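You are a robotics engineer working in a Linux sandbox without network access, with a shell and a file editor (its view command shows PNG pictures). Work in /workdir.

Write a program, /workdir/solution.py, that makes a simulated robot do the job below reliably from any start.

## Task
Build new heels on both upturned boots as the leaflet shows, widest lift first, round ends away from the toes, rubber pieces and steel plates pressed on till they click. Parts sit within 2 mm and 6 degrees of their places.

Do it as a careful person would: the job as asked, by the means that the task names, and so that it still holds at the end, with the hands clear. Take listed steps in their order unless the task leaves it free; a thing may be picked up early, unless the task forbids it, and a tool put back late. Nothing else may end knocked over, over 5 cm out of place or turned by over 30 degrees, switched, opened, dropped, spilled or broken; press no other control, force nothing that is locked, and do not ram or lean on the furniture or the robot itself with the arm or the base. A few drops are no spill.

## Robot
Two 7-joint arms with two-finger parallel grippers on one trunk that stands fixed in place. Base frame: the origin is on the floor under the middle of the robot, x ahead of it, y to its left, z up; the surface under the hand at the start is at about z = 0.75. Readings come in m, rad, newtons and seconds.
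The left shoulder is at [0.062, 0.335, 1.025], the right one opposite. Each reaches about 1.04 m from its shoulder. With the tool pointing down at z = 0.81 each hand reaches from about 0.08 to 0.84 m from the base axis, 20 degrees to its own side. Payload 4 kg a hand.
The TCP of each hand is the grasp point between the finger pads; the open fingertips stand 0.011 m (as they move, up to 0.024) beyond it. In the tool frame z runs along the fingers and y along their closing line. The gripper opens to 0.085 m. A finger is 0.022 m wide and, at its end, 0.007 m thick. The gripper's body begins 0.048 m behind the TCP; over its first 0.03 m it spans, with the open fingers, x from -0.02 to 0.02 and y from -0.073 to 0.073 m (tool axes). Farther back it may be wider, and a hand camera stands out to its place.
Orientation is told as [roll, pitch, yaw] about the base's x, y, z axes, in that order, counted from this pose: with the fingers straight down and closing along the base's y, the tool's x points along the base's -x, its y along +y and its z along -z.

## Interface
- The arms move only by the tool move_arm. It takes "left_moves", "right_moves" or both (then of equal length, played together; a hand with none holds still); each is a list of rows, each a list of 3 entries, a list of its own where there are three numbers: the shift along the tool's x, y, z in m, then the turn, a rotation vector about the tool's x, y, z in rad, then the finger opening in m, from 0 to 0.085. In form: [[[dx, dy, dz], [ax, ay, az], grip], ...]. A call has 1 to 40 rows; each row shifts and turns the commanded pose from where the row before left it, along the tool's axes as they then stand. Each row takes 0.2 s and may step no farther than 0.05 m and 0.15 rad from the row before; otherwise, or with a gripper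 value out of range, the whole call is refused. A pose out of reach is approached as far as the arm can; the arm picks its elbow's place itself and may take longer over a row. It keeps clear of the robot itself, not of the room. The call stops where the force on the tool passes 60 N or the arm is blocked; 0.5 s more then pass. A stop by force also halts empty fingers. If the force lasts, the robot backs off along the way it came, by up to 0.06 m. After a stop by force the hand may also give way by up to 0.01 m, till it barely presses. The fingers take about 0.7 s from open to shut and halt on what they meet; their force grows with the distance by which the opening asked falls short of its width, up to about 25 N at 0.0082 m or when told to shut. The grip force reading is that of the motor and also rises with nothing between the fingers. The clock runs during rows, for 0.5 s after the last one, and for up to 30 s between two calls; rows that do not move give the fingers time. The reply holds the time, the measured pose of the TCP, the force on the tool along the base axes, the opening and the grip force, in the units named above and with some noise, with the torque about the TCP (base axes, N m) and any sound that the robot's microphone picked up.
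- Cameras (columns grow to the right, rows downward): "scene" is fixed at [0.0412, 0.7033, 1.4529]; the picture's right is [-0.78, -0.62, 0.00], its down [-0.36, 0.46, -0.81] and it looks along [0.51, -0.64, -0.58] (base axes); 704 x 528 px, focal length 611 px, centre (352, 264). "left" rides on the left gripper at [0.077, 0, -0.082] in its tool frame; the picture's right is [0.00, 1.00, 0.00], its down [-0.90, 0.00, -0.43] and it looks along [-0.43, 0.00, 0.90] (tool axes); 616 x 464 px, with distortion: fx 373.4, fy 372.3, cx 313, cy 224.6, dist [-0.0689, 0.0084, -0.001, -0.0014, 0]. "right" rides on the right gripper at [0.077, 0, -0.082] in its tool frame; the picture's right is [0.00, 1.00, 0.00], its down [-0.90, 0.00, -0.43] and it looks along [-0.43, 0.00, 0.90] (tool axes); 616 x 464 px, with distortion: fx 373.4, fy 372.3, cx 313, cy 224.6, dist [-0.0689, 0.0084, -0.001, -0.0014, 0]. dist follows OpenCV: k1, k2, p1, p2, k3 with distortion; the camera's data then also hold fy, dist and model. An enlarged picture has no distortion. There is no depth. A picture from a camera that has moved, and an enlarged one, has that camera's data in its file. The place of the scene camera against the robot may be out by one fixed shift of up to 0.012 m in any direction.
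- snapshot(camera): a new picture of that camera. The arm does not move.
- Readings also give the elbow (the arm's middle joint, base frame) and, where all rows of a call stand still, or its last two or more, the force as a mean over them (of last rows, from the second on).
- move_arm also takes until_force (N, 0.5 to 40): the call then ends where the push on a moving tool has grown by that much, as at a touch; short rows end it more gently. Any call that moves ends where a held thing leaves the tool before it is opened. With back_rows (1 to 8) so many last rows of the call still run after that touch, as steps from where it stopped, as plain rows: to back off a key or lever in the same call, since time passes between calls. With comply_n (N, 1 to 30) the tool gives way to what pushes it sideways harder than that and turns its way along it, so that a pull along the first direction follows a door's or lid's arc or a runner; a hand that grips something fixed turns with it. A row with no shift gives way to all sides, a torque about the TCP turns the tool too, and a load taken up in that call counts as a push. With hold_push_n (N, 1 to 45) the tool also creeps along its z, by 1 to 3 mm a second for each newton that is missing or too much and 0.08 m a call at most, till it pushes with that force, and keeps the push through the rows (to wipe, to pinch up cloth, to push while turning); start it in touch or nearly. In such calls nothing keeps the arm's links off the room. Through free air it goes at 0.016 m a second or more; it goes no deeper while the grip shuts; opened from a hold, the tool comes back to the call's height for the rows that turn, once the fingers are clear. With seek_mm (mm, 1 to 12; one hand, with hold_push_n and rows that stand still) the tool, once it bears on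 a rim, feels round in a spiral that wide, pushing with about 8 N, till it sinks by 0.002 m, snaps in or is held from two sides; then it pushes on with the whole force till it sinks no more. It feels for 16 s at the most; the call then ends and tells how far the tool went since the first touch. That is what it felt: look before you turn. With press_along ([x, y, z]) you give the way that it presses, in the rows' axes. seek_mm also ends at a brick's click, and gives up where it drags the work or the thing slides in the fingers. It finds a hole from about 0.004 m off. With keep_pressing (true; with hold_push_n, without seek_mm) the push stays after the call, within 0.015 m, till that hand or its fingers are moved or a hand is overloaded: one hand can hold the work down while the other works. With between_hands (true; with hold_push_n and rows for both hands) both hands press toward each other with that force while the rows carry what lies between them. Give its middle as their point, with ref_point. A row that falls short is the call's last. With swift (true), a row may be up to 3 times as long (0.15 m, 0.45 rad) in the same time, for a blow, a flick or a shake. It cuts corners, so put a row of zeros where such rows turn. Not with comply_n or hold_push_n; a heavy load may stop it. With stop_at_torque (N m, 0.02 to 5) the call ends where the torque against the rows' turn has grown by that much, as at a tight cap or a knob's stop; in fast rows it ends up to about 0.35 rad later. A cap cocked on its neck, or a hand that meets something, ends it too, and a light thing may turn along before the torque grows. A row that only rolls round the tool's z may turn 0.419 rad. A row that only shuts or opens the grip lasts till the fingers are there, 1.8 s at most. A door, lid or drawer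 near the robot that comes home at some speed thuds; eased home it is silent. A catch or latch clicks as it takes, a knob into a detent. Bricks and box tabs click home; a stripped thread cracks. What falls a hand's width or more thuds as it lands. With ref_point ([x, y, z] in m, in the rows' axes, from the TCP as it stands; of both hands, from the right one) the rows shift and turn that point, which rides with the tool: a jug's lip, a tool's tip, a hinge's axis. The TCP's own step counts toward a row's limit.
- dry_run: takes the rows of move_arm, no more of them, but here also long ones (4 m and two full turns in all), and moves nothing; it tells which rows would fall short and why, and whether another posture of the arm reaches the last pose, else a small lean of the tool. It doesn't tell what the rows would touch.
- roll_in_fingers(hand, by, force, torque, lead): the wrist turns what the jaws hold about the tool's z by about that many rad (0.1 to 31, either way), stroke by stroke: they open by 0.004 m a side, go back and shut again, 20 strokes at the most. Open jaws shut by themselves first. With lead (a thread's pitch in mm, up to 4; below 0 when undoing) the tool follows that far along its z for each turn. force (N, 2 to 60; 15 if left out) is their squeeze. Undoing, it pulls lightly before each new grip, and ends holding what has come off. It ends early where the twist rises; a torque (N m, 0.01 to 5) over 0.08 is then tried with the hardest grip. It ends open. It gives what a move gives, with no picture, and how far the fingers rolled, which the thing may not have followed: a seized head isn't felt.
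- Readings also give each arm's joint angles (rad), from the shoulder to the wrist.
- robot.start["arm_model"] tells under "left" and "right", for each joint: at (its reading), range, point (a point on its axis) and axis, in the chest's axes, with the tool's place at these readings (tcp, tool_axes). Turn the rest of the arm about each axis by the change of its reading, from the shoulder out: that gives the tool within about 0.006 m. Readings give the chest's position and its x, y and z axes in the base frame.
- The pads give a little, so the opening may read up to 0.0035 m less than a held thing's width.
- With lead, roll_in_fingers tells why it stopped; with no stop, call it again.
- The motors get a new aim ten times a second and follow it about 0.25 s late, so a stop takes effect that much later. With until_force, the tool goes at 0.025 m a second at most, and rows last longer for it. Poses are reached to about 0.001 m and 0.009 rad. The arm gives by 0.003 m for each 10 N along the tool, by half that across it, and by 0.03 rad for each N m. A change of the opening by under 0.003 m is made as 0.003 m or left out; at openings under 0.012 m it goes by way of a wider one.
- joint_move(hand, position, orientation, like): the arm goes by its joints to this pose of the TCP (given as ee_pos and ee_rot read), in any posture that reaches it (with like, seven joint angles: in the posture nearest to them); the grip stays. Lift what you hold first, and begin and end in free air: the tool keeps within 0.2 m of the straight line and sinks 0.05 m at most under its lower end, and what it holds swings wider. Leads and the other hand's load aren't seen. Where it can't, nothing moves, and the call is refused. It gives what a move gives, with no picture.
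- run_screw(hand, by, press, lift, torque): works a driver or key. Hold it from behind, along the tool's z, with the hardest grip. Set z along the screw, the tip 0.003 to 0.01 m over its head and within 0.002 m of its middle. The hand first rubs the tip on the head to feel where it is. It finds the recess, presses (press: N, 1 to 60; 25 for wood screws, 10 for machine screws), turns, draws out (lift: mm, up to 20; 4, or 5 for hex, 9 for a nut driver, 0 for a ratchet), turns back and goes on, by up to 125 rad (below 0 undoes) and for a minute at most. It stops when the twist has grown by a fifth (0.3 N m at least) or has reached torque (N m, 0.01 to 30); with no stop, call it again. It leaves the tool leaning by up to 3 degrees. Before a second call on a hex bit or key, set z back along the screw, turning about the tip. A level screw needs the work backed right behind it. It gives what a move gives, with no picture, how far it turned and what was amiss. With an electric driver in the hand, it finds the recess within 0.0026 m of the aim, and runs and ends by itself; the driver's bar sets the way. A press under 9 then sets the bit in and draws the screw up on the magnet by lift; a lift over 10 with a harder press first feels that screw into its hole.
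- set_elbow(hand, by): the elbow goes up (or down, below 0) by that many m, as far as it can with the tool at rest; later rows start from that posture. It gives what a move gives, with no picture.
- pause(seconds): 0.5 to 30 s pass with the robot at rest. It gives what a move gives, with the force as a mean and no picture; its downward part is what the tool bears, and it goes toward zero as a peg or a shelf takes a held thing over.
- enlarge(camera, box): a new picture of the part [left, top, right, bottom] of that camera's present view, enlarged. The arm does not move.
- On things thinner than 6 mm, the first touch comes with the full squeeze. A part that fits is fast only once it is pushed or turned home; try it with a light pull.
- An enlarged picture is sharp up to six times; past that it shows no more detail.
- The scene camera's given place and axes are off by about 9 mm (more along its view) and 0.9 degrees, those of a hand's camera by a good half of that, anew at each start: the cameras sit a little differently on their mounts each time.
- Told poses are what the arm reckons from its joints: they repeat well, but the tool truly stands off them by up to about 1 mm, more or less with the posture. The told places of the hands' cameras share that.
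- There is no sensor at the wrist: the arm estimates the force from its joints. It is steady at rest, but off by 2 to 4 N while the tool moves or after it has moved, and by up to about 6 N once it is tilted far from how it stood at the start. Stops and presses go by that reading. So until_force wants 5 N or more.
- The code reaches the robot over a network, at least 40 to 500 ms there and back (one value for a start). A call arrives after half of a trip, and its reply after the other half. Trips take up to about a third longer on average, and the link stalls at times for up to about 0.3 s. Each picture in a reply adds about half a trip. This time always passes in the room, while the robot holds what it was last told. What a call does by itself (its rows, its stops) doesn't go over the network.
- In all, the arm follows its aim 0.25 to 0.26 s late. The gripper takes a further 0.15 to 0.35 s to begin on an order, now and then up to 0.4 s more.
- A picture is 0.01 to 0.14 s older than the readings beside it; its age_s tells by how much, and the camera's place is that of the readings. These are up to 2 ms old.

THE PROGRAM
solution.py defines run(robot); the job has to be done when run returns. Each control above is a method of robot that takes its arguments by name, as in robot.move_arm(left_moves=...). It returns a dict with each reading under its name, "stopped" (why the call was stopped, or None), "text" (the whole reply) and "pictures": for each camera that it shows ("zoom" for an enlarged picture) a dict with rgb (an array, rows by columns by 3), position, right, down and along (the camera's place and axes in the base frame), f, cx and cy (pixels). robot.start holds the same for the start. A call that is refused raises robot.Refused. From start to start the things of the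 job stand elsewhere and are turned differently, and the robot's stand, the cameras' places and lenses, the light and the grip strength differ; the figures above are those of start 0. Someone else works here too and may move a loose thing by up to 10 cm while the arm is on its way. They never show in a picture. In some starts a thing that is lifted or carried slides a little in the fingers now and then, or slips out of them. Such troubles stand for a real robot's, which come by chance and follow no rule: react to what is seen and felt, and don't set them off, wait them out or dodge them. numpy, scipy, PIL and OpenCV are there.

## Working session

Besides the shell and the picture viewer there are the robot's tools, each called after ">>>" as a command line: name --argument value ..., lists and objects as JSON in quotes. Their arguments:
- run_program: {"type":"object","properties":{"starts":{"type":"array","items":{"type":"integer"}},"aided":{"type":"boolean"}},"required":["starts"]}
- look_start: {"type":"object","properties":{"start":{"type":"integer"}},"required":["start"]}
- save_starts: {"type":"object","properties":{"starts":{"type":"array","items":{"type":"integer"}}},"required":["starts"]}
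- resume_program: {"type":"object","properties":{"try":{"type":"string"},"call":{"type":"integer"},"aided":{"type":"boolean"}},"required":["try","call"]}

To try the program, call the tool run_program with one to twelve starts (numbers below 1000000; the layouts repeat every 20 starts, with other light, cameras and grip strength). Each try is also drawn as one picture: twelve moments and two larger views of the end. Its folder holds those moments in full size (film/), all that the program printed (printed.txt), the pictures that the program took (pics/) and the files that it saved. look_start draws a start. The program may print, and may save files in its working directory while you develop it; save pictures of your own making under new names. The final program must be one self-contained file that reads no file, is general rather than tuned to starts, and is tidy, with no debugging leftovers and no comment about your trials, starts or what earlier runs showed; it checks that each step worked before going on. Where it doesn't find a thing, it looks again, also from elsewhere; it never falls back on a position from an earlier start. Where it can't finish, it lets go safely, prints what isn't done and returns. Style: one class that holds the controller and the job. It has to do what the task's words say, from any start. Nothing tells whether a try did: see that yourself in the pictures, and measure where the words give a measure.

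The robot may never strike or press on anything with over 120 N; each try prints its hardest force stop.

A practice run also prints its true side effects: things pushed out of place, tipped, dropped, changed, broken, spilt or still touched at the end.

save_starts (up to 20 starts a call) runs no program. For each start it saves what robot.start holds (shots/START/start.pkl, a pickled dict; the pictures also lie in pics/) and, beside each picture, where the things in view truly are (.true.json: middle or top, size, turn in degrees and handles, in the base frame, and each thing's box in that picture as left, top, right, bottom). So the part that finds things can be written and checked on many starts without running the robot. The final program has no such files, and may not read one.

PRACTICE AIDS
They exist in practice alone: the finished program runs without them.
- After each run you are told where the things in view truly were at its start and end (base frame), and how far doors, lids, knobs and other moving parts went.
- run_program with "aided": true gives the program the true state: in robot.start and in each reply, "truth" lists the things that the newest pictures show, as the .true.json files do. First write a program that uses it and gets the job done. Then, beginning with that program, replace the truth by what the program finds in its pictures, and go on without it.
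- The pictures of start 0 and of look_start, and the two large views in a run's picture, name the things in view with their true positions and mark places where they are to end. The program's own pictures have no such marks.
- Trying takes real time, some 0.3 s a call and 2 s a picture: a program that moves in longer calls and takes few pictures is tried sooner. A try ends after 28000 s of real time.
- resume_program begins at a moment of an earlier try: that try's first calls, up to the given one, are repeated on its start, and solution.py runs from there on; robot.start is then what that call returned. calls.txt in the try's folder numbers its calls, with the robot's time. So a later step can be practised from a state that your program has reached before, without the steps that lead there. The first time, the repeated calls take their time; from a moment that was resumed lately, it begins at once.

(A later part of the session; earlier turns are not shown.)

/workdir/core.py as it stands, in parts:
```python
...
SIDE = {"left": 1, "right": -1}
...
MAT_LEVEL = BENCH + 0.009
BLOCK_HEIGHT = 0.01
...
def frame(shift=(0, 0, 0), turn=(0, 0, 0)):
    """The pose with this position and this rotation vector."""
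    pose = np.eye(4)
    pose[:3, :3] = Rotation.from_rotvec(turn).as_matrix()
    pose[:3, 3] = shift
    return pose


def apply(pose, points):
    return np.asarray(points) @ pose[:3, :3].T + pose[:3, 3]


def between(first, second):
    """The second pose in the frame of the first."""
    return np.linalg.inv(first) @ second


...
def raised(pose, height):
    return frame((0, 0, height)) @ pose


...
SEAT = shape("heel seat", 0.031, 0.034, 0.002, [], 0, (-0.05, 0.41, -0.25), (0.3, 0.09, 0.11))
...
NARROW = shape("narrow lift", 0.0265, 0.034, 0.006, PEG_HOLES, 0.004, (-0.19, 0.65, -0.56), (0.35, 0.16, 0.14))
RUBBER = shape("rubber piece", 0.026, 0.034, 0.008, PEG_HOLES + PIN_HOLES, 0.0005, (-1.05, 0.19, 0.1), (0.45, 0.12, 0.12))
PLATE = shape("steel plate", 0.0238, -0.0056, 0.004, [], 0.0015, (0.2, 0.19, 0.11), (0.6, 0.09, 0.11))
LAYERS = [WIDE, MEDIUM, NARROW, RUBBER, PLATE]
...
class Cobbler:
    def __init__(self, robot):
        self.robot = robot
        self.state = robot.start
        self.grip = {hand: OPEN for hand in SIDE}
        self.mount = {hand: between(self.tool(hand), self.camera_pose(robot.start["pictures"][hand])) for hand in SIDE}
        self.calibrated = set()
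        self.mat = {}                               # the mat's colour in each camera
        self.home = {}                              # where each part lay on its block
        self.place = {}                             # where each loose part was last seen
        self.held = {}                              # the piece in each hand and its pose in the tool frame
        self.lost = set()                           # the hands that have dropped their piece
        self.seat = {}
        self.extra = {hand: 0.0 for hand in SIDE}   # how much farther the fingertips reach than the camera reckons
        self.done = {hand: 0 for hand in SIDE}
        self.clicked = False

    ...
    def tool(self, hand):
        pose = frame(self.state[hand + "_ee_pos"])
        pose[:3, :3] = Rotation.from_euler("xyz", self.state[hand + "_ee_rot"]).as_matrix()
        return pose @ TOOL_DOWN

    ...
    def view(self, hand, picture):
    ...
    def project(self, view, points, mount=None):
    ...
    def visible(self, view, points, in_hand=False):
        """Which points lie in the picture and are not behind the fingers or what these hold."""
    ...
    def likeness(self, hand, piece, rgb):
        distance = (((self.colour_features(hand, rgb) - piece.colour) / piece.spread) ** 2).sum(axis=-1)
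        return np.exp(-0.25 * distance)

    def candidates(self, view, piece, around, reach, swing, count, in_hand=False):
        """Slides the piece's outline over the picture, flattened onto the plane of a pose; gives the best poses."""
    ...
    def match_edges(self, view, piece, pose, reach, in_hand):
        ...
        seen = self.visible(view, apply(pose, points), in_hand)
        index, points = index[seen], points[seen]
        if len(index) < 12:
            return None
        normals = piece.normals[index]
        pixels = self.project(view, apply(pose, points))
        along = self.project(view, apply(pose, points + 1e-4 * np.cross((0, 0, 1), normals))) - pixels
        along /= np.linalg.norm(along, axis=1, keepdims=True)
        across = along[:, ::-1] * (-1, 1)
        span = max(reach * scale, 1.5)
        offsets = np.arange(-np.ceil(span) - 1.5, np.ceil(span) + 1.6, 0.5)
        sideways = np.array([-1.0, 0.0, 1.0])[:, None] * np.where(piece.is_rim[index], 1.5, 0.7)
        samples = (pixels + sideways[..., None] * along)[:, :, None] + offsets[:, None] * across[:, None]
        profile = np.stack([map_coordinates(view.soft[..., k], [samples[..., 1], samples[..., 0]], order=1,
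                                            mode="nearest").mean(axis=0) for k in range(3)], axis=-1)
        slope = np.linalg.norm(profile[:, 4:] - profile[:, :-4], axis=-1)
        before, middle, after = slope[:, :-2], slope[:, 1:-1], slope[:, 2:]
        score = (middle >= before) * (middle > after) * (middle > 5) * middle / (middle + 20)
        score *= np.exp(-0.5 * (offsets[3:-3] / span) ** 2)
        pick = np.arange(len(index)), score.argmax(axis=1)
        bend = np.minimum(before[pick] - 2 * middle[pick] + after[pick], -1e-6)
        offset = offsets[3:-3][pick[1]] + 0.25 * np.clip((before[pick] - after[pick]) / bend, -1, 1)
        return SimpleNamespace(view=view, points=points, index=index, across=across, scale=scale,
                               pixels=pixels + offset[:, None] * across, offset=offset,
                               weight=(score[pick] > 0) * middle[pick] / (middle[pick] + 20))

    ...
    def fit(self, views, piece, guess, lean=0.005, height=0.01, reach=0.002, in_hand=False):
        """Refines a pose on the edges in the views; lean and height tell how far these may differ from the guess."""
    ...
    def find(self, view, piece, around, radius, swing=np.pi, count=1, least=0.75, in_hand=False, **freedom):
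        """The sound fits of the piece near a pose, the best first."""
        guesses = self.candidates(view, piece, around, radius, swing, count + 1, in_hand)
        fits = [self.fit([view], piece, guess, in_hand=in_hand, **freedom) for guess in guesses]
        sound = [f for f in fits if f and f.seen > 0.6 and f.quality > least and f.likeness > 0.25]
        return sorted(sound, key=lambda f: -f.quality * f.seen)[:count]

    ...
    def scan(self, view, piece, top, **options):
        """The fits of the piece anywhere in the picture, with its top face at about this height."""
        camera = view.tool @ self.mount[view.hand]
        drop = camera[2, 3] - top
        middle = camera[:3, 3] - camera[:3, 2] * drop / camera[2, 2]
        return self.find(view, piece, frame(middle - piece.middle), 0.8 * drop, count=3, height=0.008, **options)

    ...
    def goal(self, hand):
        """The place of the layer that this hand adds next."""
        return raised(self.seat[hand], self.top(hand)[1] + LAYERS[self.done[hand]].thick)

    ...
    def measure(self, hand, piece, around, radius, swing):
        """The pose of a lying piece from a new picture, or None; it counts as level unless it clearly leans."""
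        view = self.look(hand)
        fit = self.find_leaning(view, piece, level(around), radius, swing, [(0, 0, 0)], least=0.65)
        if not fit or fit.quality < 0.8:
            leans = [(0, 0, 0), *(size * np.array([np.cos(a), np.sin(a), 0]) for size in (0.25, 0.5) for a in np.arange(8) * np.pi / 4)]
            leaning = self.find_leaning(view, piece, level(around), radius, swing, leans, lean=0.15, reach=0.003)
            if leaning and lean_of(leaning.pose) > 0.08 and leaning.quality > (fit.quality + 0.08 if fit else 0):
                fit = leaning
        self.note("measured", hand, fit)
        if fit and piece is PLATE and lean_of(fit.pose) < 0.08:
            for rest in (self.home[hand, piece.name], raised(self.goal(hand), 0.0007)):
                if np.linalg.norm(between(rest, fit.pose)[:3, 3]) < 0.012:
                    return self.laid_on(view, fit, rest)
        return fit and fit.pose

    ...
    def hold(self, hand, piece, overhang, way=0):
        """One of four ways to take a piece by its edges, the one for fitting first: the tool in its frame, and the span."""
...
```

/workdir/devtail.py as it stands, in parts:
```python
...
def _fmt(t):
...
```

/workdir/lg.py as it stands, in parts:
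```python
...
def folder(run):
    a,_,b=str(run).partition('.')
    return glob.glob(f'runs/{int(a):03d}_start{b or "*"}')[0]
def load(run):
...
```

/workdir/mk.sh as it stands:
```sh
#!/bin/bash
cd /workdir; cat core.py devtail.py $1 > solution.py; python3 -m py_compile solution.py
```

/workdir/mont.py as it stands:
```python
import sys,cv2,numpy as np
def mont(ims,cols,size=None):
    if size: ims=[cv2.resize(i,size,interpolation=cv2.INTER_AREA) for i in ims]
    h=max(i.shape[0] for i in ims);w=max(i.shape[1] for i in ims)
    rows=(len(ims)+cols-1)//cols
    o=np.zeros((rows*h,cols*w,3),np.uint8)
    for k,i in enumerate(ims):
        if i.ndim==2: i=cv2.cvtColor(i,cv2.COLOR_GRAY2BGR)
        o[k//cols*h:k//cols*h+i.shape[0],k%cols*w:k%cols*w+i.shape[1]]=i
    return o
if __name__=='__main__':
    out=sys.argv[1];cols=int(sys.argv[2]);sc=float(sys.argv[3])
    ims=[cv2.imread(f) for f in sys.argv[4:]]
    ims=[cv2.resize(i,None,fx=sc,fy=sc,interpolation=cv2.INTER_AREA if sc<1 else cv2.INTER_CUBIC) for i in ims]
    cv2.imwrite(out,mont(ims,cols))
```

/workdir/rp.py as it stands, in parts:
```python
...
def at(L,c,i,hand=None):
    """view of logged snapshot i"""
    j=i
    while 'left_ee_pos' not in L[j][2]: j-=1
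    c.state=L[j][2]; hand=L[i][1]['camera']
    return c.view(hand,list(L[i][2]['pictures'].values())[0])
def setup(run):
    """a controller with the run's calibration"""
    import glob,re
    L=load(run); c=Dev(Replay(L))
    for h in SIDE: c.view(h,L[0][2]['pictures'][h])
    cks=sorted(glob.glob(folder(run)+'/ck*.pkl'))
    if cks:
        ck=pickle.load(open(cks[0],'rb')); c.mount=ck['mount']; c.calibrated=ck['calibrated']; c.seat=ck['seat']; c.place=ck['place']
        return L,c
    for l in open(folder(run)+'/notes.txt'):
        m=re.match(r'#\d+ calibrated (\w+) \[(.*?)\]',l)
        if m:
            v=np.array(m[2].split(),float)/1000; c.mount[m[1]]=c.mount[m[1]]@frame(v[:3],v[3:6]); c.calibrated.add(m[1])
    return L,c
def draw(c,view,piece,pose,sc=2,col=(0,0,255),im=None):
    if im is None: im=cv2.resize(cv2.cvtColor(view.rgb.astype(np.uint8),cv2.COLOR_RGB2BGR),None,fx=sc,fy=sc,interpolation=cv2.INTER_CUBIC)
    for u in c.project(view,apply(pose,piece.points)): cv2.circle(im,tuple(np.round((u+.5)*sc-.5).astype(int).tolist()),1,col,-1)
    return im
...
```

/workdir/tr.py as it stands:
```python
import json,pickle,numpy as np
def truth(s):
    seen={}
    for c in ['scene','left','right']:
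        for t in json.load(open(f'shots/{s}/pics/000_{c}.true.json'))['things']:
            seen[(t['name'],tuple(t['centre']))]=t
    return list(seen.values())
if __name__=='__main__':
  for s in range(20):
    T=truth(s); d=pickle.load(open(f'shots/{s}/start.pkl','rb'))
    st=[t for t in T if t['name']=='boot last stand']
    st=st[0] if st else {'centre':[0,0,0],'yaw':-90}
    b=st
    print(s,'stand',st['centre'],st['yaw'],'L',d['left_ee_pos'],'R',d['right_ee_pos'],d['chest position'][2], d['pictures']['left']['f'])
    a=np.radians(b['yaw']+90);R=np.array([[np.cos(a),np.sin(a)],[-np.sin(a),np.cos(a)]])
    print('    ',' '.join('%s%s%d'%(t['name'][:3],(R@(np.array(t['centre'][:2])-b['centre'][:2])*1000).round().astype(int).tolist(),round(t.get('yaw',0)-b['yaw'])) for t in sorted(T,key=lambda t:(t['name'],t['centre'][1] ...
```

```bash
cd /workdir && cp core.py core_v2.py && cat > t_scan.py <<'E'
import pickle,time,sys,json
exec(open('rp.py').read())
from tr import truth
def firm(f,th):
    m=f.matches[0]; rim=f.piece.is_rim[m.index]; w=m.weight; mid=20*w/(1-w)
    hit=np.zeros(len(f.piece.points),bool); seen=hit.copy(); seen[m.index[rim]]=True; hit[m.index[rim&(mid>th)]]=True
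    return hit.sum()/seen.sum()
def step(c,view,f,th=10):
    p=f.piece; P=p.points[p.is_rim]; N=p.normals[p.is_rim]
    eye=apply(np.linalg.inv(f.pose),(view.tool@c.mount[view.hand])[:3,3]); facing=((eye-P)*N).sum(1)>0
    a=apply(f.pose,P-0.0025*N); b=apply(f.pose,P+0.0025*N-np.outer(facing,(0,0,p.thick)))
    ok=c.visible(view,a)&c.visible(view,b); A,B=(c.project(view,x[ok]).astype(int) for x in (a,b))
    return (np.linalg.norm(view.soft[A[:,1],A[:,0]]-view.soft[B[:,1],B[:,0]],axis=1)>th).mean()
def report(tag,c,view,T):
    for piece in LAYERS:
        for f in c.scan(view,piece,MAT_LEVEL+BLOCK_HEIGHT+piece.thick,least=0.55):
            m=apply(f.pose,piece.middle); P=[np.array(t['centre']) for t in T if t['name'][:4]==piece.name[:4]]
            e=min(np.linalg.norm((m-p)[:2]) for p in P)
            print(tag,piece.name[:4],'T' if e<0.03 else 'F','%.0f'%(e*1000),'q%.2f l%.2f'%(f.quality,f.likeness),' '.join('%.2f'%firm(f,t) for t in(8,12,16)),'|',' '.join('%.2f'%step(c,view,f,t) for t in(10,15,20)),flush=True)
for s in range(int(sys.argv[1]),int(sys.argv[2])):
    d=pickle.load(open(f'shots/{s}/start.pkl','rb')); T=truth(s); c=Cobbler(SimpleNamespace(start=d))
    for hand in SIDE: report('%d%s'%(s,hand[0]),c,c.view(hand,d['pictures'][hand]),T)
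E
./mk.sh; (python3 t_scan.py 0 10 > v/s0.txt &  python3 t_scan.py 10 20 > v/s1.txt; wait); cat v/s0.txt v/s1.txt | grep " F " ; echo; cat v/s0.txt v/s1.txt | grep " T " | grep stee; echo; cat v/s0.txt v/s1.txt | grep " T " | grep -v stee | sort -k13,13 | head -12
```

```text
0l stee F 266 q0.62 l0.92 0.62 0.58 0.57 | 0.81 0.74 0.66
0l stee F 218 q0.60 l0.91 0.58 0.57 0.55 | 0.83 0.77 0.68
0r stee F 390 q0.66 l0.88 0.66 0.66 0.66 | 0.79 0.75 0.74
1l stee F 362 q0.66 l0.99 0.60 0.60 0.60 | 0.83 0.81 0.79
1l stee F 380 q0.62 l0.99 0.60 0.60 0.60 | 0.85 0.75 0.75
1r wide F 325 q0.59 l0.37 0.63 0.54 0.54 | 0.86 0.78 0.74
1r stee F 314 q0.58 l0.99 0.58 0.58 0.58 | 0.85 0.79 0.72
1r stee F 362 q0.57 l0.99 0.53 0.53 0.53 | 0.79 0.75 0.74
2l stee F 172 q0.72 l0.93 0.72 0.70 0.70 | 0.91 0.85 0.81
2l stee F 356 q0.68 l0.88 0.68 0.68 0.68 | 0.92 0.92 0.92
2r stee F 320 q0.75 l0.98 0.69 0.65 0.65 | 0.90 0.88 0.86
2r stee F 305 q0.62 l0.98 0.62 0.62 0.62 | 0.96 0.91 0.87
3r stee F 274 q0.68 l0.91 0.66 0.66 0.64 | 0.96 0.92 0.89
3r stee F 279 q0.64 l0.90 0.64 0.64 0.64 | 0.92 0.89 0.83
4l stee F 192 q0.64 l0.87 0.62 0.62 0.62 | 0.87 0.79 0.75
4l stee F 216 q0.62 l0.89 0.60 0.60 0.60 | 0.89 0.85 0.81
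4r stee F 262 q0.68 l0.95 0.60 0.57 0.47 | 0.79 0.62 0.53
4r stee F 376 q0.57 l0.87 0.57 0.57 0.57 | 0.68 0.68 0.68
5l stee F 333 q0.75 l0.98 0.75 0.75 0.74 | 0.92 0.89 0.87
5l stee F 372 q0.72 l0.99 0.72 0.72 0.72 | 0.87 0.87 0.83
6r medi F 189 q0.57 l0.90 0.58 0.57 0.56 | 0.88 0.87 0.86
7l wide F 239 q0.66 l0.31 0.72 0.71 0.70 | 0.93 0.87 0.85
7l stee F 182 q0.66 l0.88 0.66 0.64 0.62 | 0.94 0.89 0.87
7l stee F 198 q0.62 l0.86 0.62 0.62 0.62 | 0.92 0.91 0.81
7r stee F 356 q0.57 l0.80 0.57 0.55 0.55 | 0.70 0.70 0.70
8l stee F 375 q0.68 l0.98 0.60 0.58 0.58 | 0.83 0.74 0.70
8l stee F 386 q0.60 l0.99 0.55 0.53 0.53 | 0.81 0.75 0.75
8r stee F 298 q0.66 l0.88 0.62 0.62 0.62 | 0.87 0.79 0.77
8r stee F 302 q0.62 l0.87 0.60 0.58 0.58 | 0.85 0.77 0.74
9l stee F 211 q0.64 l0.91 0.62 0.62 0.58 | 0.85 0.81 0.75
9l stee F 194 q0.62 l0.90 0.62 0.62 0.60 | 0.79 0.77 0.68
9r stee F 306 q0.58 l0.95 0.51 0.43 0.43 | 0.49 0.45 0.45
9r stee F 259 q0.58 l0.94 0.57 0.51 0.45 | 0.58 0.51 0.47
10l stee F 196 q0.70 l0.92 0.68 0.62 0.62 | 0.83 0.74 0.70
10l stee F 208 q0.70 l0.90 0.70 0.68 0.60 | 0.92 0.83 0.74
10r stee F 361 q0.64 l0.78 0.64 0.64 0.64 | 0.87 0.81 0.79
11l stee F 304 q0.64 l0.94 0.62 0.62 0.62 | 0.85 0.81 0.79
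11l stee F 205 q0.64 l0.94 0.64 0.62 0.58 | 0.92 0.89 0.87
11r wide F 241 q0.59 l0.36 0.60 0.58 0.54 | 0.83 0.77 0.72
12l stee F 371 q0.66 l0.98 0.64 0.62 0.62 | 0.89 0.85 0.79
13l stee F 171 q0.64 l0.85 0.64 0.64 0.62 | 0.85 0.81 0.79
13l stee F 349 q0.58 l0.86 0.55 0.51 0.51 | 0.85 0.83 0.81
13r stee F 308 q0.64 l0.98 0.60 0.53 0.53 | 0.92 0.83 0.70
14l stee F 185 q0.64 l0.95 0.64 0.60 0.57 | 0.89 0.85 0.75
14r stee F 279 q0.66 l0.93 0.62 0.58 0.58 | 0.83 0.83 0.79
14r stee F 288 q0.60 l0.93 0.58 0.58 0.58 | 0.83 0.81 0.81
15l stee F 335 q0.72 l0.96 0.70 0.70 0.68 | 0.89 0.85 0.85
15l stee F 377 q0.62 l0.98 0.62 0.62 0.58 | 0.92 0.87 0.87
16l stee F 355 q0.72 l0.97 0.72 0.72 0.70 | 0.89 0.87 0.83
16l stee F 343 q0.62 l0.98 0.62 0.58 0.53 | 0.79 0.77 0.66
16r wide F 211 q0.55 l0.38 0.58 0.58 0.56 | 0.81 0.70 0.67
16r stee F 358 q0.72 l0.88 0.68 0.68 0.68 | 0.89 0.85 0.72
16r stee F 360 q0.58 l0.88 0.58 0.58 0.58 | 0.85 0.83 0.75
17l wide F 249 q0.62 l0.40 0.70 0.69 0.68 | 0.92 0.89 0.80
17l medi F 554 q0.57 l0.79 0.67 0.65 0.63 | 0.75 0.72 0.61
17l stee F 202 q0.70 l0.91 0.68 0.68 0.68 | 0.98 0.83 0.79
17l stee F 197 q0.70 l0.89 0.68 0.66 0.64 | 0.85 0.75 0.72
17r rubb F 495 q0.55 l0.60 0.67 0.67 0.67 | 0.85 0.81 0.76
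17r stee F 386 q0.68 l0.89 0.68 0.66 0.66 | 0.77 0.75 0.70
17r stee F 343 q0.57 l0.87 0.57 0.57 0.55 | 0.77 0.77 0.70
18l stee F 188 q0.68 l0.86 0.66 0.66 0.66 | 0.94 0.94 0.83
18l stee F 216 q0.68 l0.81 0.68 0.68 0.66 | 0.91 0.85 0.83
18r wide F 259 q0.68 l0.33 0.71 0.70 0.66 | 0.90 0.85 0.77
18r stee F 365 q0.68 l0.77 0.68 0.68 0.68 | 0.96 0.89 0.83
18r stee F 378 q0.57 l0.89 0.57 0.57 0.57 | 0.72 0.72 0.72
19l stee F 188 q0.70 l0.89 0.62 0.62 0.62 | 0.81 0.74 0.74
19l stee F 292 q0.64 l0.89 0.60 0.58 0.57 | 0.85 0.79 0.75
19r stee F 261 q0.60 l0.91 0.57 0.47 0.43 | 0.58 0.57 0.53

0l stee T 11 q1.00 l0.98 1.00 1.00 1.00 | 1.00 0.98 0.98
0r stee T 7 q1.00 l0.90 1.00 1.00 1.00 | 0.98 0.98 0.98
1l stee T 8 q1.00 l0.95 1.00 1.00 1.00 | 0.98 0.98 0.98
1r stee T 11 q1.00 l0.94 1.00 1.00 1.00 | 1.00 1.00 1.00
2l stee T 4 q1.00 l0.97 1.00 1.00 1.00 | 1.00 1.00 0.98
2r stee T 12 q1.00 l0.91 1.00 1.00 1.00 | 1.00 1.00 1.00
3l stee T 11 q1.00 l0.93 1.00 1.00 1.00 | 0.96 0.96 0.96
3r stee T 2 q1.00 l0.83 1.00 1.00 1.00 | 1.00 0.98 0.98
4l stee T 8 q1.00 l0.98 1.00 1.00 1.00 | 1.00 1.00 1.00
4r stee T 5 q0.94 l0.93 0.94 0.94 0.94 | 0.98 0.98 0.98
5l stee T 5 q1.00 l0.97 1.00 1.00 1.00 | 1.00 0.98 0.98
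5r stee T 3 q1.00 l0.65 1.00 1.00 1.00 | 1.00 1.00 1.00
6l stee T 9 q1.00 l0.92 1.00 1.00 1.00 | 1.00 1.00 1.00
6r stee T 5 q1.00 l0.92 1.00 1.00 1.00 | 0.98 0.98 0.98
7l stee T 11 q1.00 l0.91 1.00 1.00 1.00 | 1.00 0.98 0.96
7r stee T 4 q1.00 l0.94 1.00 1.00 1.00 | 0.98 0.98 0.98
8l stee T 10 q1.00 l0.97 1.00 1.00 1.00 | 0.98 0.98 0.98
8r stee T 9 q1.00 l0.92 1.00 1.00 1.00 | 0.98 0.98 0.98
9l stee T 5 q1.00 l0.97 1.00 1.00 1.00 | 1.00 1.00 1.00
9r stee T 4 q1.00 l0.94 1.00 1.00 1.00 | 1.00 1.00 1.00
10l stee T 3 q0.98 l0.96 0.98 0.98 0.98 | 1.00 1.00 1.00
10r stee T 4 q1.00 l0.89 1.00 1.00 1.00 | 1.00 1.00 1.00
10r stee T 2 q0.64 l0.91 0.64 0.64 0.64 | 0.96 0.92 0.92
11l stee T 11 q1.00 l0.93 1.00 1.00 1.00 | 0.98 0.98 0.98
11r stee T 9 q0.94 l0.92 0.94 0.94 0.94 | 0.96 0.96 0.96
11r stee T 7 q0.58 l0.91 0.53 0.53 0.53 | 0.87 0.85 0.85
12l stee T 6 q1.00 l0.96 1.00 1.00 1.00 | 1.00 1.00 1.00
12r stee T 6 q1.00 l0.90 1.00 1.00 1.00 | 0.98 0.98 0.96
13l stee T 7 q0.98 l0.94 0.98 0.98 0.98 | 0.98 0.98 0.98
13r stee T 7 q1.00 l0.89 1.00 1.00 1.00 | 1.00 1.00 0.98
14l stee T 1 q0.98 l0.95 0.98 0.98 0.98 | 0.98 0.98 0.96
14r stee T 5 q1.00 l0.89 1.00 1.00 1.00 | 0.96 0.96 0.96
15l stee T 9 q1.00 l0.94 1.00 1.00 1.00 | 0.98 0.98 0.98
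15r stee T 7 q1.00 l0.93 1.00 1.00 1.00 | 0.98 0.98 0.98
16l stee T 13 q1.00 l0.98 1.00 0.98 0.98 | 0.98 0.98 0.96
16r stee T 4 q1.00 l0.92 0.98 0.98 0.98 | 0.96 0.96 0.96
17l stee T 1 q0.94 l0.98 0.94 0.94 0.94 | 0.98 0.98 0.98
17r stee T 9 q0.92 l0.97 0.92 0.92 0.92 | 0.98 0.98 0.96
18l stee T 8 q1.00 l0.91 1.00 1.00 1.00 | 0.98 0.98 0.98
18r stee T 9 q0.89 l0.88 0.89 0.89 0.89 | 0.98 0.98 0.98
19l stee T 3 q1.00 l0.98 1.00 1.00 1.00 | 0.98 0.98 0.96
19r stee T 1 q0.89 l0.97 0.89 0.87 0.87 | 0.96 0.96 0.96

7l rubb T 10 q0.93 l0.98 0.93 0.93 0.90 | 0.98 0.91 0.89
16r rubb T 4 q0.97 l0.96 1.00 1.00 1.00 | 1.00 0.99 0.95
3l narr T 9 q0.72 l0.98 0.67 0.67 0.67 | 1.00 0.99 0.99
0l medi T 8 q0.98 l0.95 1.00 1.00 1.00 | 1.00 1.00 1.00
0l narr T 8 q0.75 l0.96 0.70 0.70 0.70 | 1.00 1.00 1.00
0l narr T 8 q1.00 l0.99 1.00 1.00 1.00 | 1.00 1.00 1.00
0l rubb T 8 q1.00 l1.00 1.00 1.00 1.00 | 1.00 1.00 1.00
0l wide T 6 q0.96 l0.98 0.99 0.99 0.99 | 1.00 1.00 1.00
0l wide T 6 q1.00 l0.99 1.00 1.00 1.00 | 1.00 1.00 1.00
0r medi T 8 q0.88 l0.99 0.92 0.92 0.92 | 1.00 1.00 1.00
0r narr T 7 q1.00 l0.99 1.00 1.00 1.00 | 1.00 1.00 1.00
0r rubb T 8 q0.91 l0.97 1.00 1.00 1.00 | 1.00 1.00 1.00
```

```bash
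cd /workdir && python3 - <<'E'
import cv2
from mont import mont
ims=[cv2.resize(cv2.imread(f'shots/{s}/pics/000_scene.png'),None,fx=.68,fy=.68,interpolation=cv2.INTER_AREA) for s in (0,2,5,7,10,12,13,15,16,17,18,19)]
cv2.imwrite('v/a.jpg',mont(ims,4))
from tr import truth
import numpy as np
for s in range(20):
    T=truth(s); st=[t for t in T if t['name']=='boot last stand'][0]['centre']
    print(s,st,[(t['name'],np.round(np.array(t['centre'][:2])-st[:2],2).tolist(),t['size']) for t in T if t['name'].split()[0] not in('wide','medium','narrow','rubber','steel','boot') and 'boot' not in t['name'] and 'block' not in t['name']] if s<4 else '')
E
```

```text
0 [0.562, 0.015, 0.853] [('heeling board', [-0.07, 0.0], [0.66, 0.42, 0.019])]
1 [0.662, 0.015, 0.853] [('heeling board', [-0.07, 0.0], [0.66, 0.42, 0.019])]Traceback (most recent call last):
  File "<stdin>", line 9, in <module>
KeyError: 'size'
```

View /workdir/v/a.jpg

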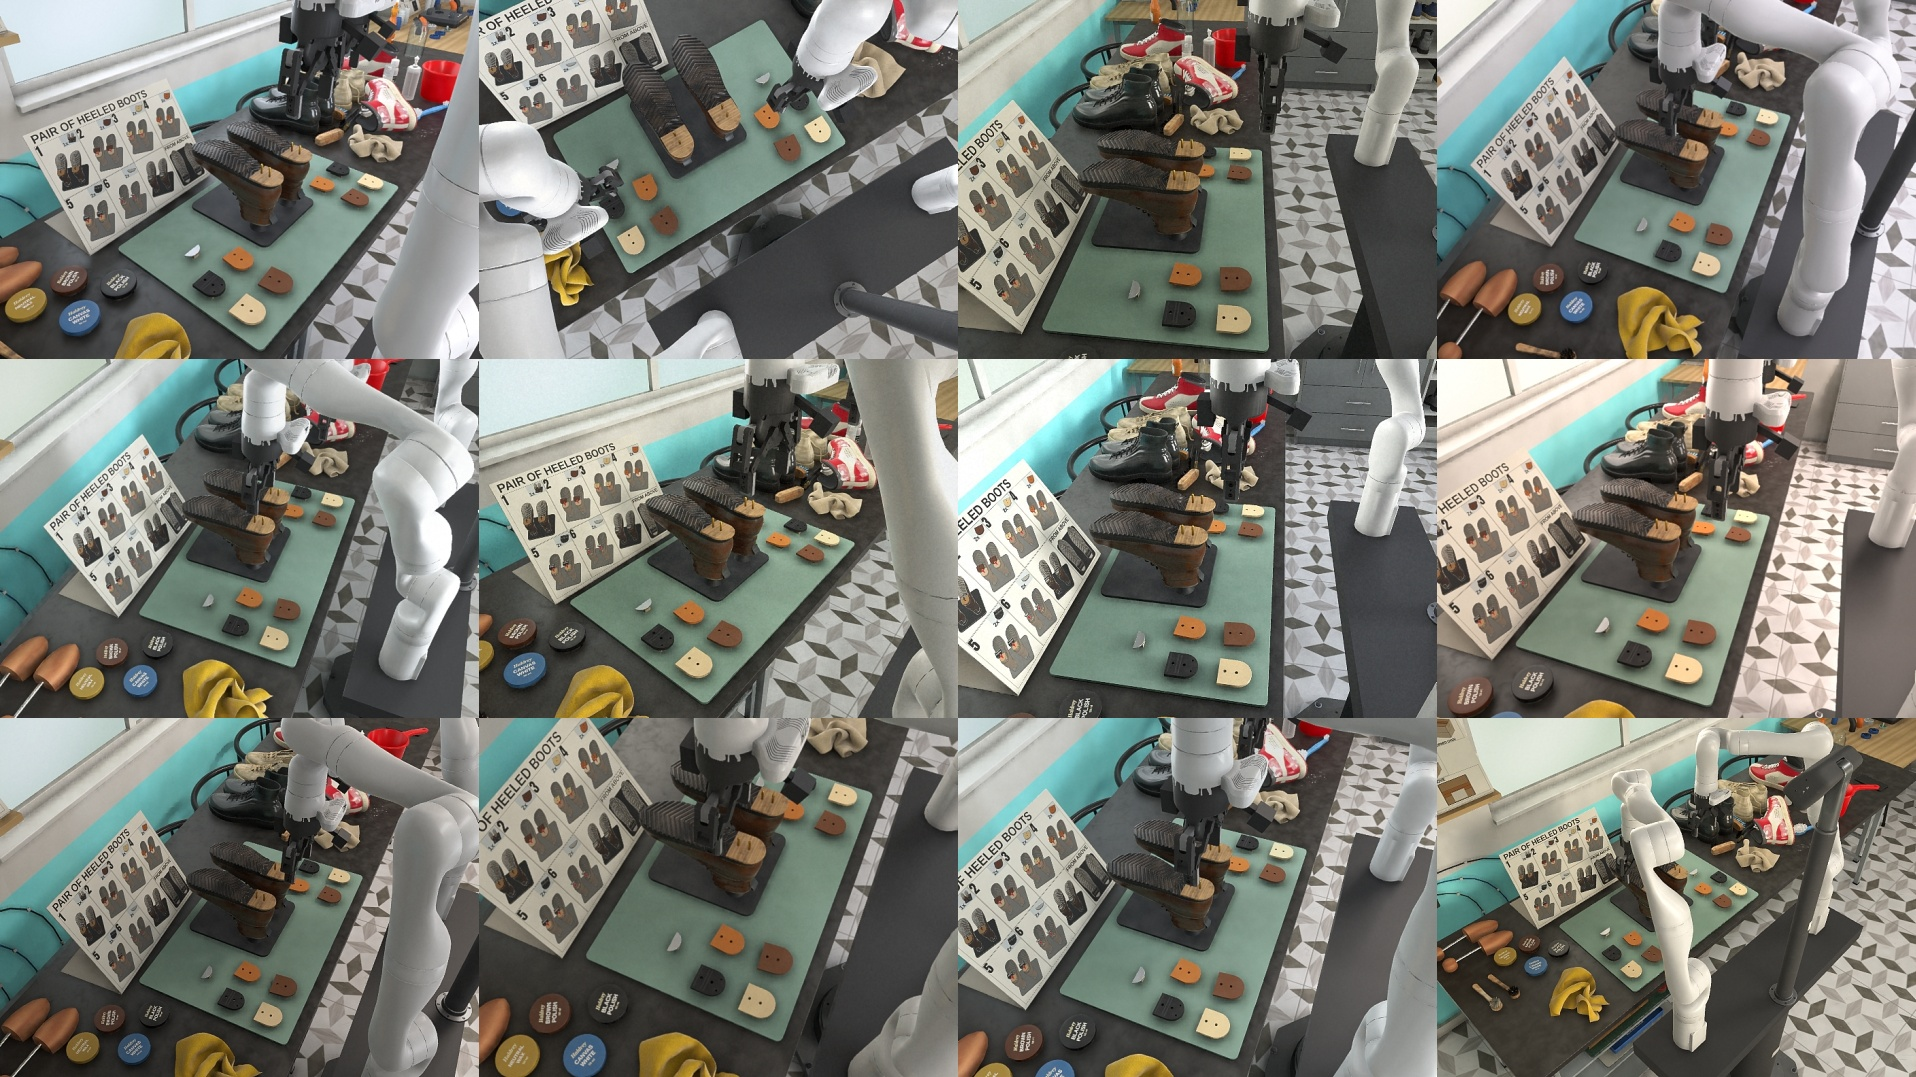

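```bash
cd /workdir && python3 - <<'E'
exec(open('rp.py').read())
L,c=setup('13.4')
ck=pickle.load(open('runs/013_start4/ck210.pkl','rb')); vars(c).update(ck)
ims=[]
for i in (196,205,208,213):
    v=at(L,c,i); goal=c.goal('right')
    f=c.fit([v],NARROW,goal,reach=0.0015); print(i,'direct',_fmt(f),_fmt(between(goal,f.pose)))
    for g in c.candidates(v,NARROW,goal,0.012,0.1,2):
        f2=c.fit([v],NARROW,g); print('   cand',_fmt(between(goal,g)),_fmt(f2),_fmt(between(goal,f2.pose)))
    im=draw(c,v,NARROW,f.pose,3); u=c.project(v,apply(goal,NARROW.middle)[None])[0]*3
    y0=max(int(u[1])-260,0); ims.append(im[y0:y0+520,int(u[0])-235:int(u[0])+235])
f=c.fit([at(L,c,205),at(L,c,208)],NARROW,goal,reach=0.002); print('joint',_fmt(f),_fmt(between(goal,f.pose)))
cv2.imwrite('v/a.jpg',np.hstack(ims))
E
```

```text
196 direct narrow lift q0.56 s1.00 c1.00 <468.3 3.5 943.6 | 0.0 0.0 1.6> <1.5 -0.7 3.0 | 0.0 0.0 1.3>
   cand <0.0 -0.7 0.0 | 0.0 0.0 0.3> narrow lift q0.69 s1.00 c1.00 <469.3 3.9 944.6 | 0.0 0.0 -0.3> <2.6 -0.3 4.0 | 0.0 0.0 -0.6>
205 direct narrow lift q0.76 s1.00 c0.99 <466.6 3.8 940.7 | 0.0 0.0 -0.9> <-0.2 -0.3 0.1 | 0.0 0.0 -1.2>
   cand <0.7 -0.7 0.0 | 0.0 0.0 0.3> narrow lift q0.67 s1.00 c0.99 <469.8 3.9 944.7 | 0.0 0.0 -0.2> <3.0 -0.3 4.1 | 0.0 0.0 -0.4>
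208 direct narrow lift q0.71 s1.00 c0.98 <467.2 4.2 942.0 | -0.0 -0.0 0.1> <0.4 0.0 1.4 | -0.0 -0.0 -0.1>
   cand <0.0 0.2 0.0 | 0.0 0.0 -2.7> narrow lift q0.64 s1.00 c0.98 <467.2 4.0 942.0 | 0.0 -0.0 0.0> <0.4 -0.2 1.4 | 0.0 -0.0 -0.3>
213 direct narrow lift q0.60 s1.00 c0.99 <467.8 5.5 936.6 | -0.0 0.0 -1.2> <1.0 1.3 -4.0 | -0.0 0.0 -1.4>
   cand <0.0 -1.2 0.0 | 0.0 0.0 -2.7> narrow lift q0.85 s1.00 c0.99 <467.0 2.5 941.5 | 0.0 -0.0 -1.1> <0.2 -1.7 0.9 | 0.0 -0.0 -1.4>
joint narrow lift q0.71 s1.00 c0.99 <466.8 3.9 941.1 | 0.0 -0.0 -1.0> <0.0 -0.2 0.5 | 0.0 -0.0 -1.3>
```

View /workdir/v/a.jpg

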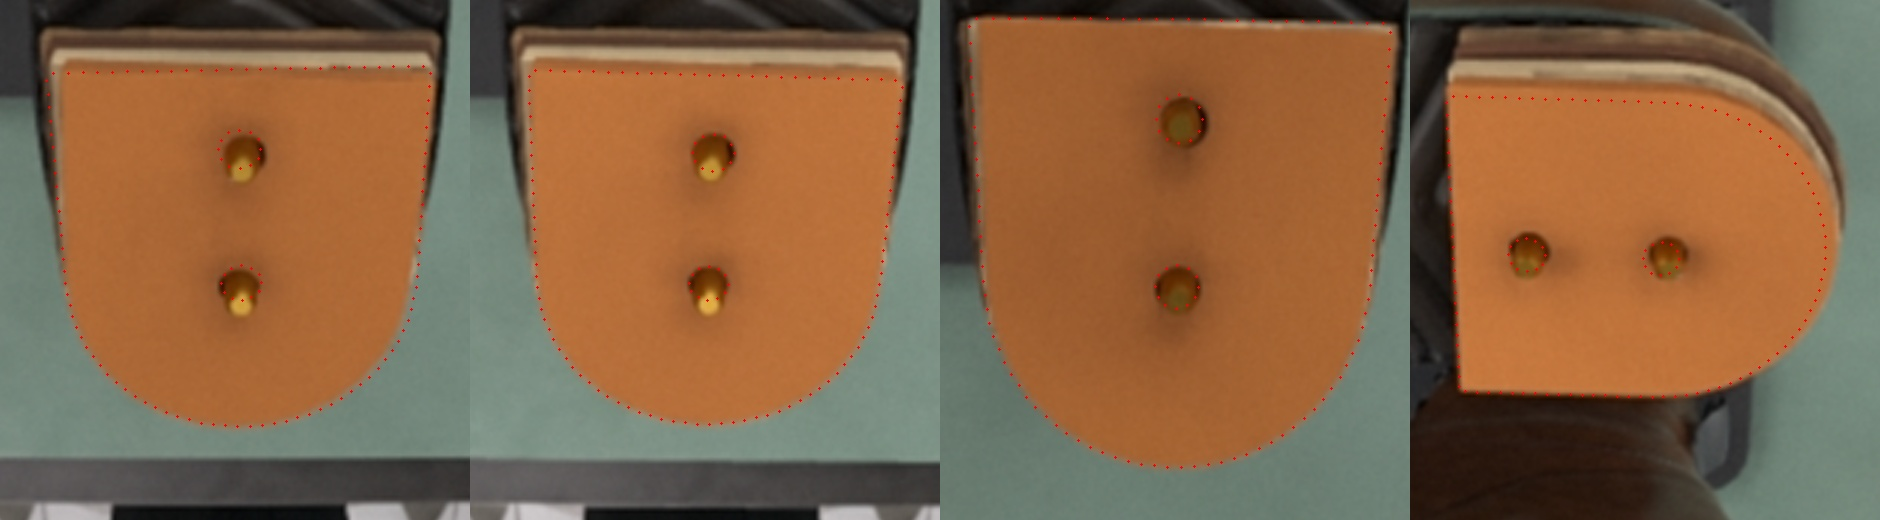

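```bash
cd /workdir && cat replay.py; cat > cmp.py <<'E'
# re-run the logged single-picture fits of a run with the present solution.py
import sys,re,glob
exec(open('rp.py').read())
run=sys.argv[1]; L,c=setup(run); P={p.name:p for p in LAYERS+[SEAT]}
for l in open(folder(run)+'/notes.txt'):
    m=re.match(r'#(\d+) (measured|below) (\w+) (\w+ \w+) q([\d.]+) s\S+ c\S+ <(.*?)\|(.*?)>',l)
    if not m: continue
    i=int(m[1]); piece=P[m[4]]; pos=np.array(m[6].split(),float)/1000; yaw=np.radians(float(m[7].split()[2]))
    if pos[2]<0.9 or piece is PLATE: continue
    v=at(L,c,i); k=[p.name for p in LAYERS].index(piece.name)+1 if piece is not SEAT else 0
    goal=raised(c.seat[m[3]],sum(p.thick for p in LAYERS[:k]))
    if m[2]=='below' and k<5:
        nxt=LAYERS[k]; v.held=nxt,np.linalg.inv(c.hold(m[3],nxt,nxt.overhang)[0])
    f=c.find(v,piece,goal,0.012,0.1,least=0.3,height=0.01 if m[2]=='measured' or piece is SEAT else 0.001)
    old=between(goal,frame(pos,(0,0,yaw)))
    print(run,i,m[2],m[3],piece.name[:4],'old q',m[5],np.round(old[:3,3]*1000,1),'new',*(('q %.2f'%f[0].quality,np.round(between(goal,f[0].pose)[:3,3]*1000,1)) if f else ()),flush=True)
E
python3 - <<'E'
s=open('/workdir/core.py').read()
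s=s.replace("""        score *= np.exp(-0.5 * (offsets[3:-3] / span) ** 2)
""","""        score *= np.exp(-0.5 * (offsets[3:-3] / span) ** 2) * (0.2 + self.likeness(view.hand, piece, profile[:, :-6]))
""")
s=s.replace("""        across = along[:, ::-1] * (-1, 1)
""","""        across = along[:, ::-1] * (-1, 1)
        assert ((self.project(view, apply(pose, points + 1e-4 * normals)) - pixels) * across).sum(axis=1).min() > 0
""")
open('/workdir/core.py','w').write(s)
E
./mk.sh; (python3 cmp.py 13.4 > v/c4.txt 2>&1 & python3 cmp.py 13.6 > v/c6.txt 2>&1; wait); cat v/c4.txt v/c6.txt
```

```text
exec(open('rp.py').read())
import os,glob
L=load(sys.argv[1]); os.chdir('/tmp')
try: Dev(Replay(L)).run()
except End: print('end of log')
13.4 56 below left heel old q 1.00 [-0.  0.  0.] new q 1.00 [ 0. -0.  0.]
13.4 66 measured left wide old q 0.79 [ 0.6 -0.1  0.4] new q 0.89 [0.3 0.  0.1]
13.4 81 below right heel old q 0.99 [ 0.  0. -0.] new q 0.99 [-0. -0. -0.]
13.4 90 measured right wide old q 0.84 [-0.8 -0.6 -0.2] new q 0.84 [-0.8 -0.6 -0.2]
13.4 105 below left wide old q 0.87 [0.3 0.3 0. ] new q 0.90 [0.3 0.3 0. ]
13.4 117 measured left medi old q 0.95 [ 0.1 -0.4  0.2] new q 0.95 [ 0.1 -0.4  0.2]
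13.4 133 below right wide old q 0.78 [0.  0.1 0.6] new q 0.78 [0.  0.1 0.6]
13.4 145 measured right medi old q 0.96 [-0.6 -0.5  0.6] new q 0.96 [-0.6 -0.5  0.6]
13.4 160 below left medi old q 0.95 [ 0.2 -0.1  0.3] new q 0.95 [ 0.2 -0.   0.3]
13.4 170 measured left narr old q 0.94 [ 0.1 -0.3 -0.2] new q 0.94 [ 0.1 -0.3 -0.1]
13.4 185 below right medi old q 0.90 [-0.4 -0.2  0.4] new q 0.90 [-0.4 -0.2  0.4]
13.4 196 measured right narr old q 0.69 [ 2.5 -0.3  4. ] new q 0.83 [-0.5 -0.3  0.5]
13.4 205 measured right narr old q 0.67 [ 3.  -0.3  4.1] new q 0.79 [-0.2 -0.3  0.1]
13.4 213 measured right narr old q 0.85 [ 0.2 -1.7  0.9] new q 0.85 [ 0.2 -1.7  0.9]
13.4 216 measured right narr old q 0.81 [-0.1 -0.7  0.4] new q 0.80 [-0.1 -0.7  0.4]
13.4 231 below left narr old q 0.89 [0.3 0.2 0.1] new q 0.90 [0.3 0.2 0.1]
13.4 245 measured left rubb old q 0.96 [-0.   0.1  1.8] new q 0.95 [-0.   0.1  1.8]
13.4 254 measured left rubb old q 0.94 [0.1 0.  0.6] new q 0.95 [0.1 0.  0.7]
13.4 269 below right narr old q 0.66 [ 0.4 -0.2  0.7] new q 0.63 [ 0.1 -0.   0.2]
13.4 279 measured right rubb old q 0.86 [-0.2 -0.4  1.3] new q 0.87 [-0.2 -0.4  1.2]
13.4 288 measured right rubb old q 0.82 [-0.8 -0.5 -0.4] new q 0.83 [-0.8 -0.5 -0.4]
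13.4 303 below left rubb old q 0.87 [-1.   0.3  0.4] new q 0.87 [-1.   0.4  0.4]
13.4 337 below right rubb old q 0.75 [ 0.5 -1.8  0.3] new q 0.75 [ 0.5 -1.7  0.3]
13.4 381 below right rubb old q 0.71 [ 0.2 -1.6  0.2] new q 0.71 [ 0.2 -1.6  0.2]
13.6 53 below left heel old q 0.99 [-0. -0.  0.] new q 0.99 [ 0.  0. -0.]
13.6 63 measured left wide old q 0.84 [-0.1 -0.7 -0.1] new q 0.84 [-0.2 -0.7 -0.1]
13.6 78 below right heel old q 0.99 [ 0.  0. -0.] new q 0.99 [ 0.  0. -0.]
13.6 87 measured right wide old q 0.84 [-0.2 -0.3 -0. ] new q 0.84 [-0.2 -0.3 -0. ]
13.6 103 below left wide old q 0.84 [ 0.5 -0.   0.1] new q 0.84 [0.4 0.  0.1]
13.6 116 measured left medi old q 0.93 [ 0.4 -0.1  0.4] new q 0.93 [ 0.4 -0.1  0.4]
13.6 131 below right wide old q 0.76 [ 0.2 -0.2 -0. ] new q 0.75 [ 0.3 -0.2 -0. ]
13.6 141 measured right medi old q 0.94 [ 0.2 -0.   0.5] new q 0.94 [0.2 0.  0.5]
13.6 156 below left medi old q 0.92 [0.2 0.3 0.7] new q 0.92 [0.2 0.3 0.7]
13.6 166 measured left narr old q 0.75 [-0.  -0.6 -0.4] new q 0.75 [-0.  -0.6 -0.3]
13.6 181 below right medi old q 0.95 [0.  0.6 0.7] new q 0.95 [0.1 0.6 0.7]
13.6 192 measured right narr old q 0.79 [-0.3  0.   0.5] new q 0.79 [-0.3 -0.   0.5]
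13.6 208 below left narr old q 0.75 [ 0.4 -0.1  0. ] new q 0.75 [ 0.4 -0.1  0. ]
13.6 221 measured left rubb old q 0.86 [-0.4 -0.3  1.4] new q 0.86 [-0.4 -0.3  1.5]
13.6 230 measured left rubb old q 0.77 [-0.2 -0.4  0.3] new q 0.77 [-0.2 -0.4  0.3]
13.6 246 below right narr old q 0.72 [0.3 0.2 0.8] new q 0.72 [-0.1  0.3  0.2]
13.6 256 measured right rubb old q 0.84 [-0.3  0.1  1.5] new q 0.84 [-0.2  0.1  1.5]
13.6 265 measured right rubb old q 0.86 [-0.6  0.1  0.2] new q 0.86 [-0.5  0.1  0.2]
13.6 281 below left rubb old q 0.75 [-1.9 -0.5  0.5] new q 0.75 [-1.9 -0.5  0.5]
13.6 315 below right rubb old q 0.65 [-0.3 -1.2  0.6] new q 0.65 [-0.3 -1.2  0.6]
```

```bash
cd /workdir && python3 - <<'E'
exec(open('rp.py').read())
ims=[]
for run,i,h in (('13.6',315,'right'),('13.2',342,'right'),('13.1',311,'right'),('13.8',292,'left')):
    L,c=setup(run); v=at(L,c,i); goal=raised(c.seat[h],0.026)
    v.held=PLATE,np.linalg.inv(c.hold(h,PLATE,0.0015)[0])
    f=c.find(v,RUBBER,goal,0.012,0.1,least=0.3,height=0.001)[0]; print(_fmt(f),_fmt(between(goal,f.pose)))
    v.rgb=np.clip(v.rgb*2,0,255)
    im=draw(c,v,RUBBER,f.pose,4)
    m=f.matches[0]
    for p,w in zip(m.pixels,m.weight): cv2.circle(im,tuple(np.round((p+.5)*4-.5).astype(int).tolist()),1,(0,255,0) if w>0 else (255,128,0),-1)
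    u=c.project(v,apply(goal,RUBBER.middle)[None])[0]*4
    y0=max(int(u[1])-350,0); ims.append(im[y0:y0+700,int(u[0])-400:int(u[0])+400])
cv2.imwrite('v/a.jpg',np.vstack([np.hstack(ims[:2]),np.hstack(ims[2:])]))
E
```

```text
rubber piece q0.65 s1.00 c0.99 <566.8 -47.7 950.1 | -0.0 -0.0 0.2> <-0.3 -1.2 0.6 | -0.0 -0.0 0.1>
rubber piece q0.85 s1.00 c0.95 <467.8 52.2 949.3 | 0.0 -0.0 0.6> <0.0 -1.3 -0.3 | 0.0 -0.0 0.4>
rubber piece q0.81 s1.00 c1.00 <565.7 -48.4 949.5 | -0.0 -0.0 -0.5> <-0.7 -0.0 0.3 | -0.0 -0.0 0.3>
rubber piece q0.75 s1.00 c0.98 <564.9 78.6 950.6 | 0.0 -0.0 0.6> <-1.9 -0.2 0.8 | 0.0 -0.0 0.1>
```

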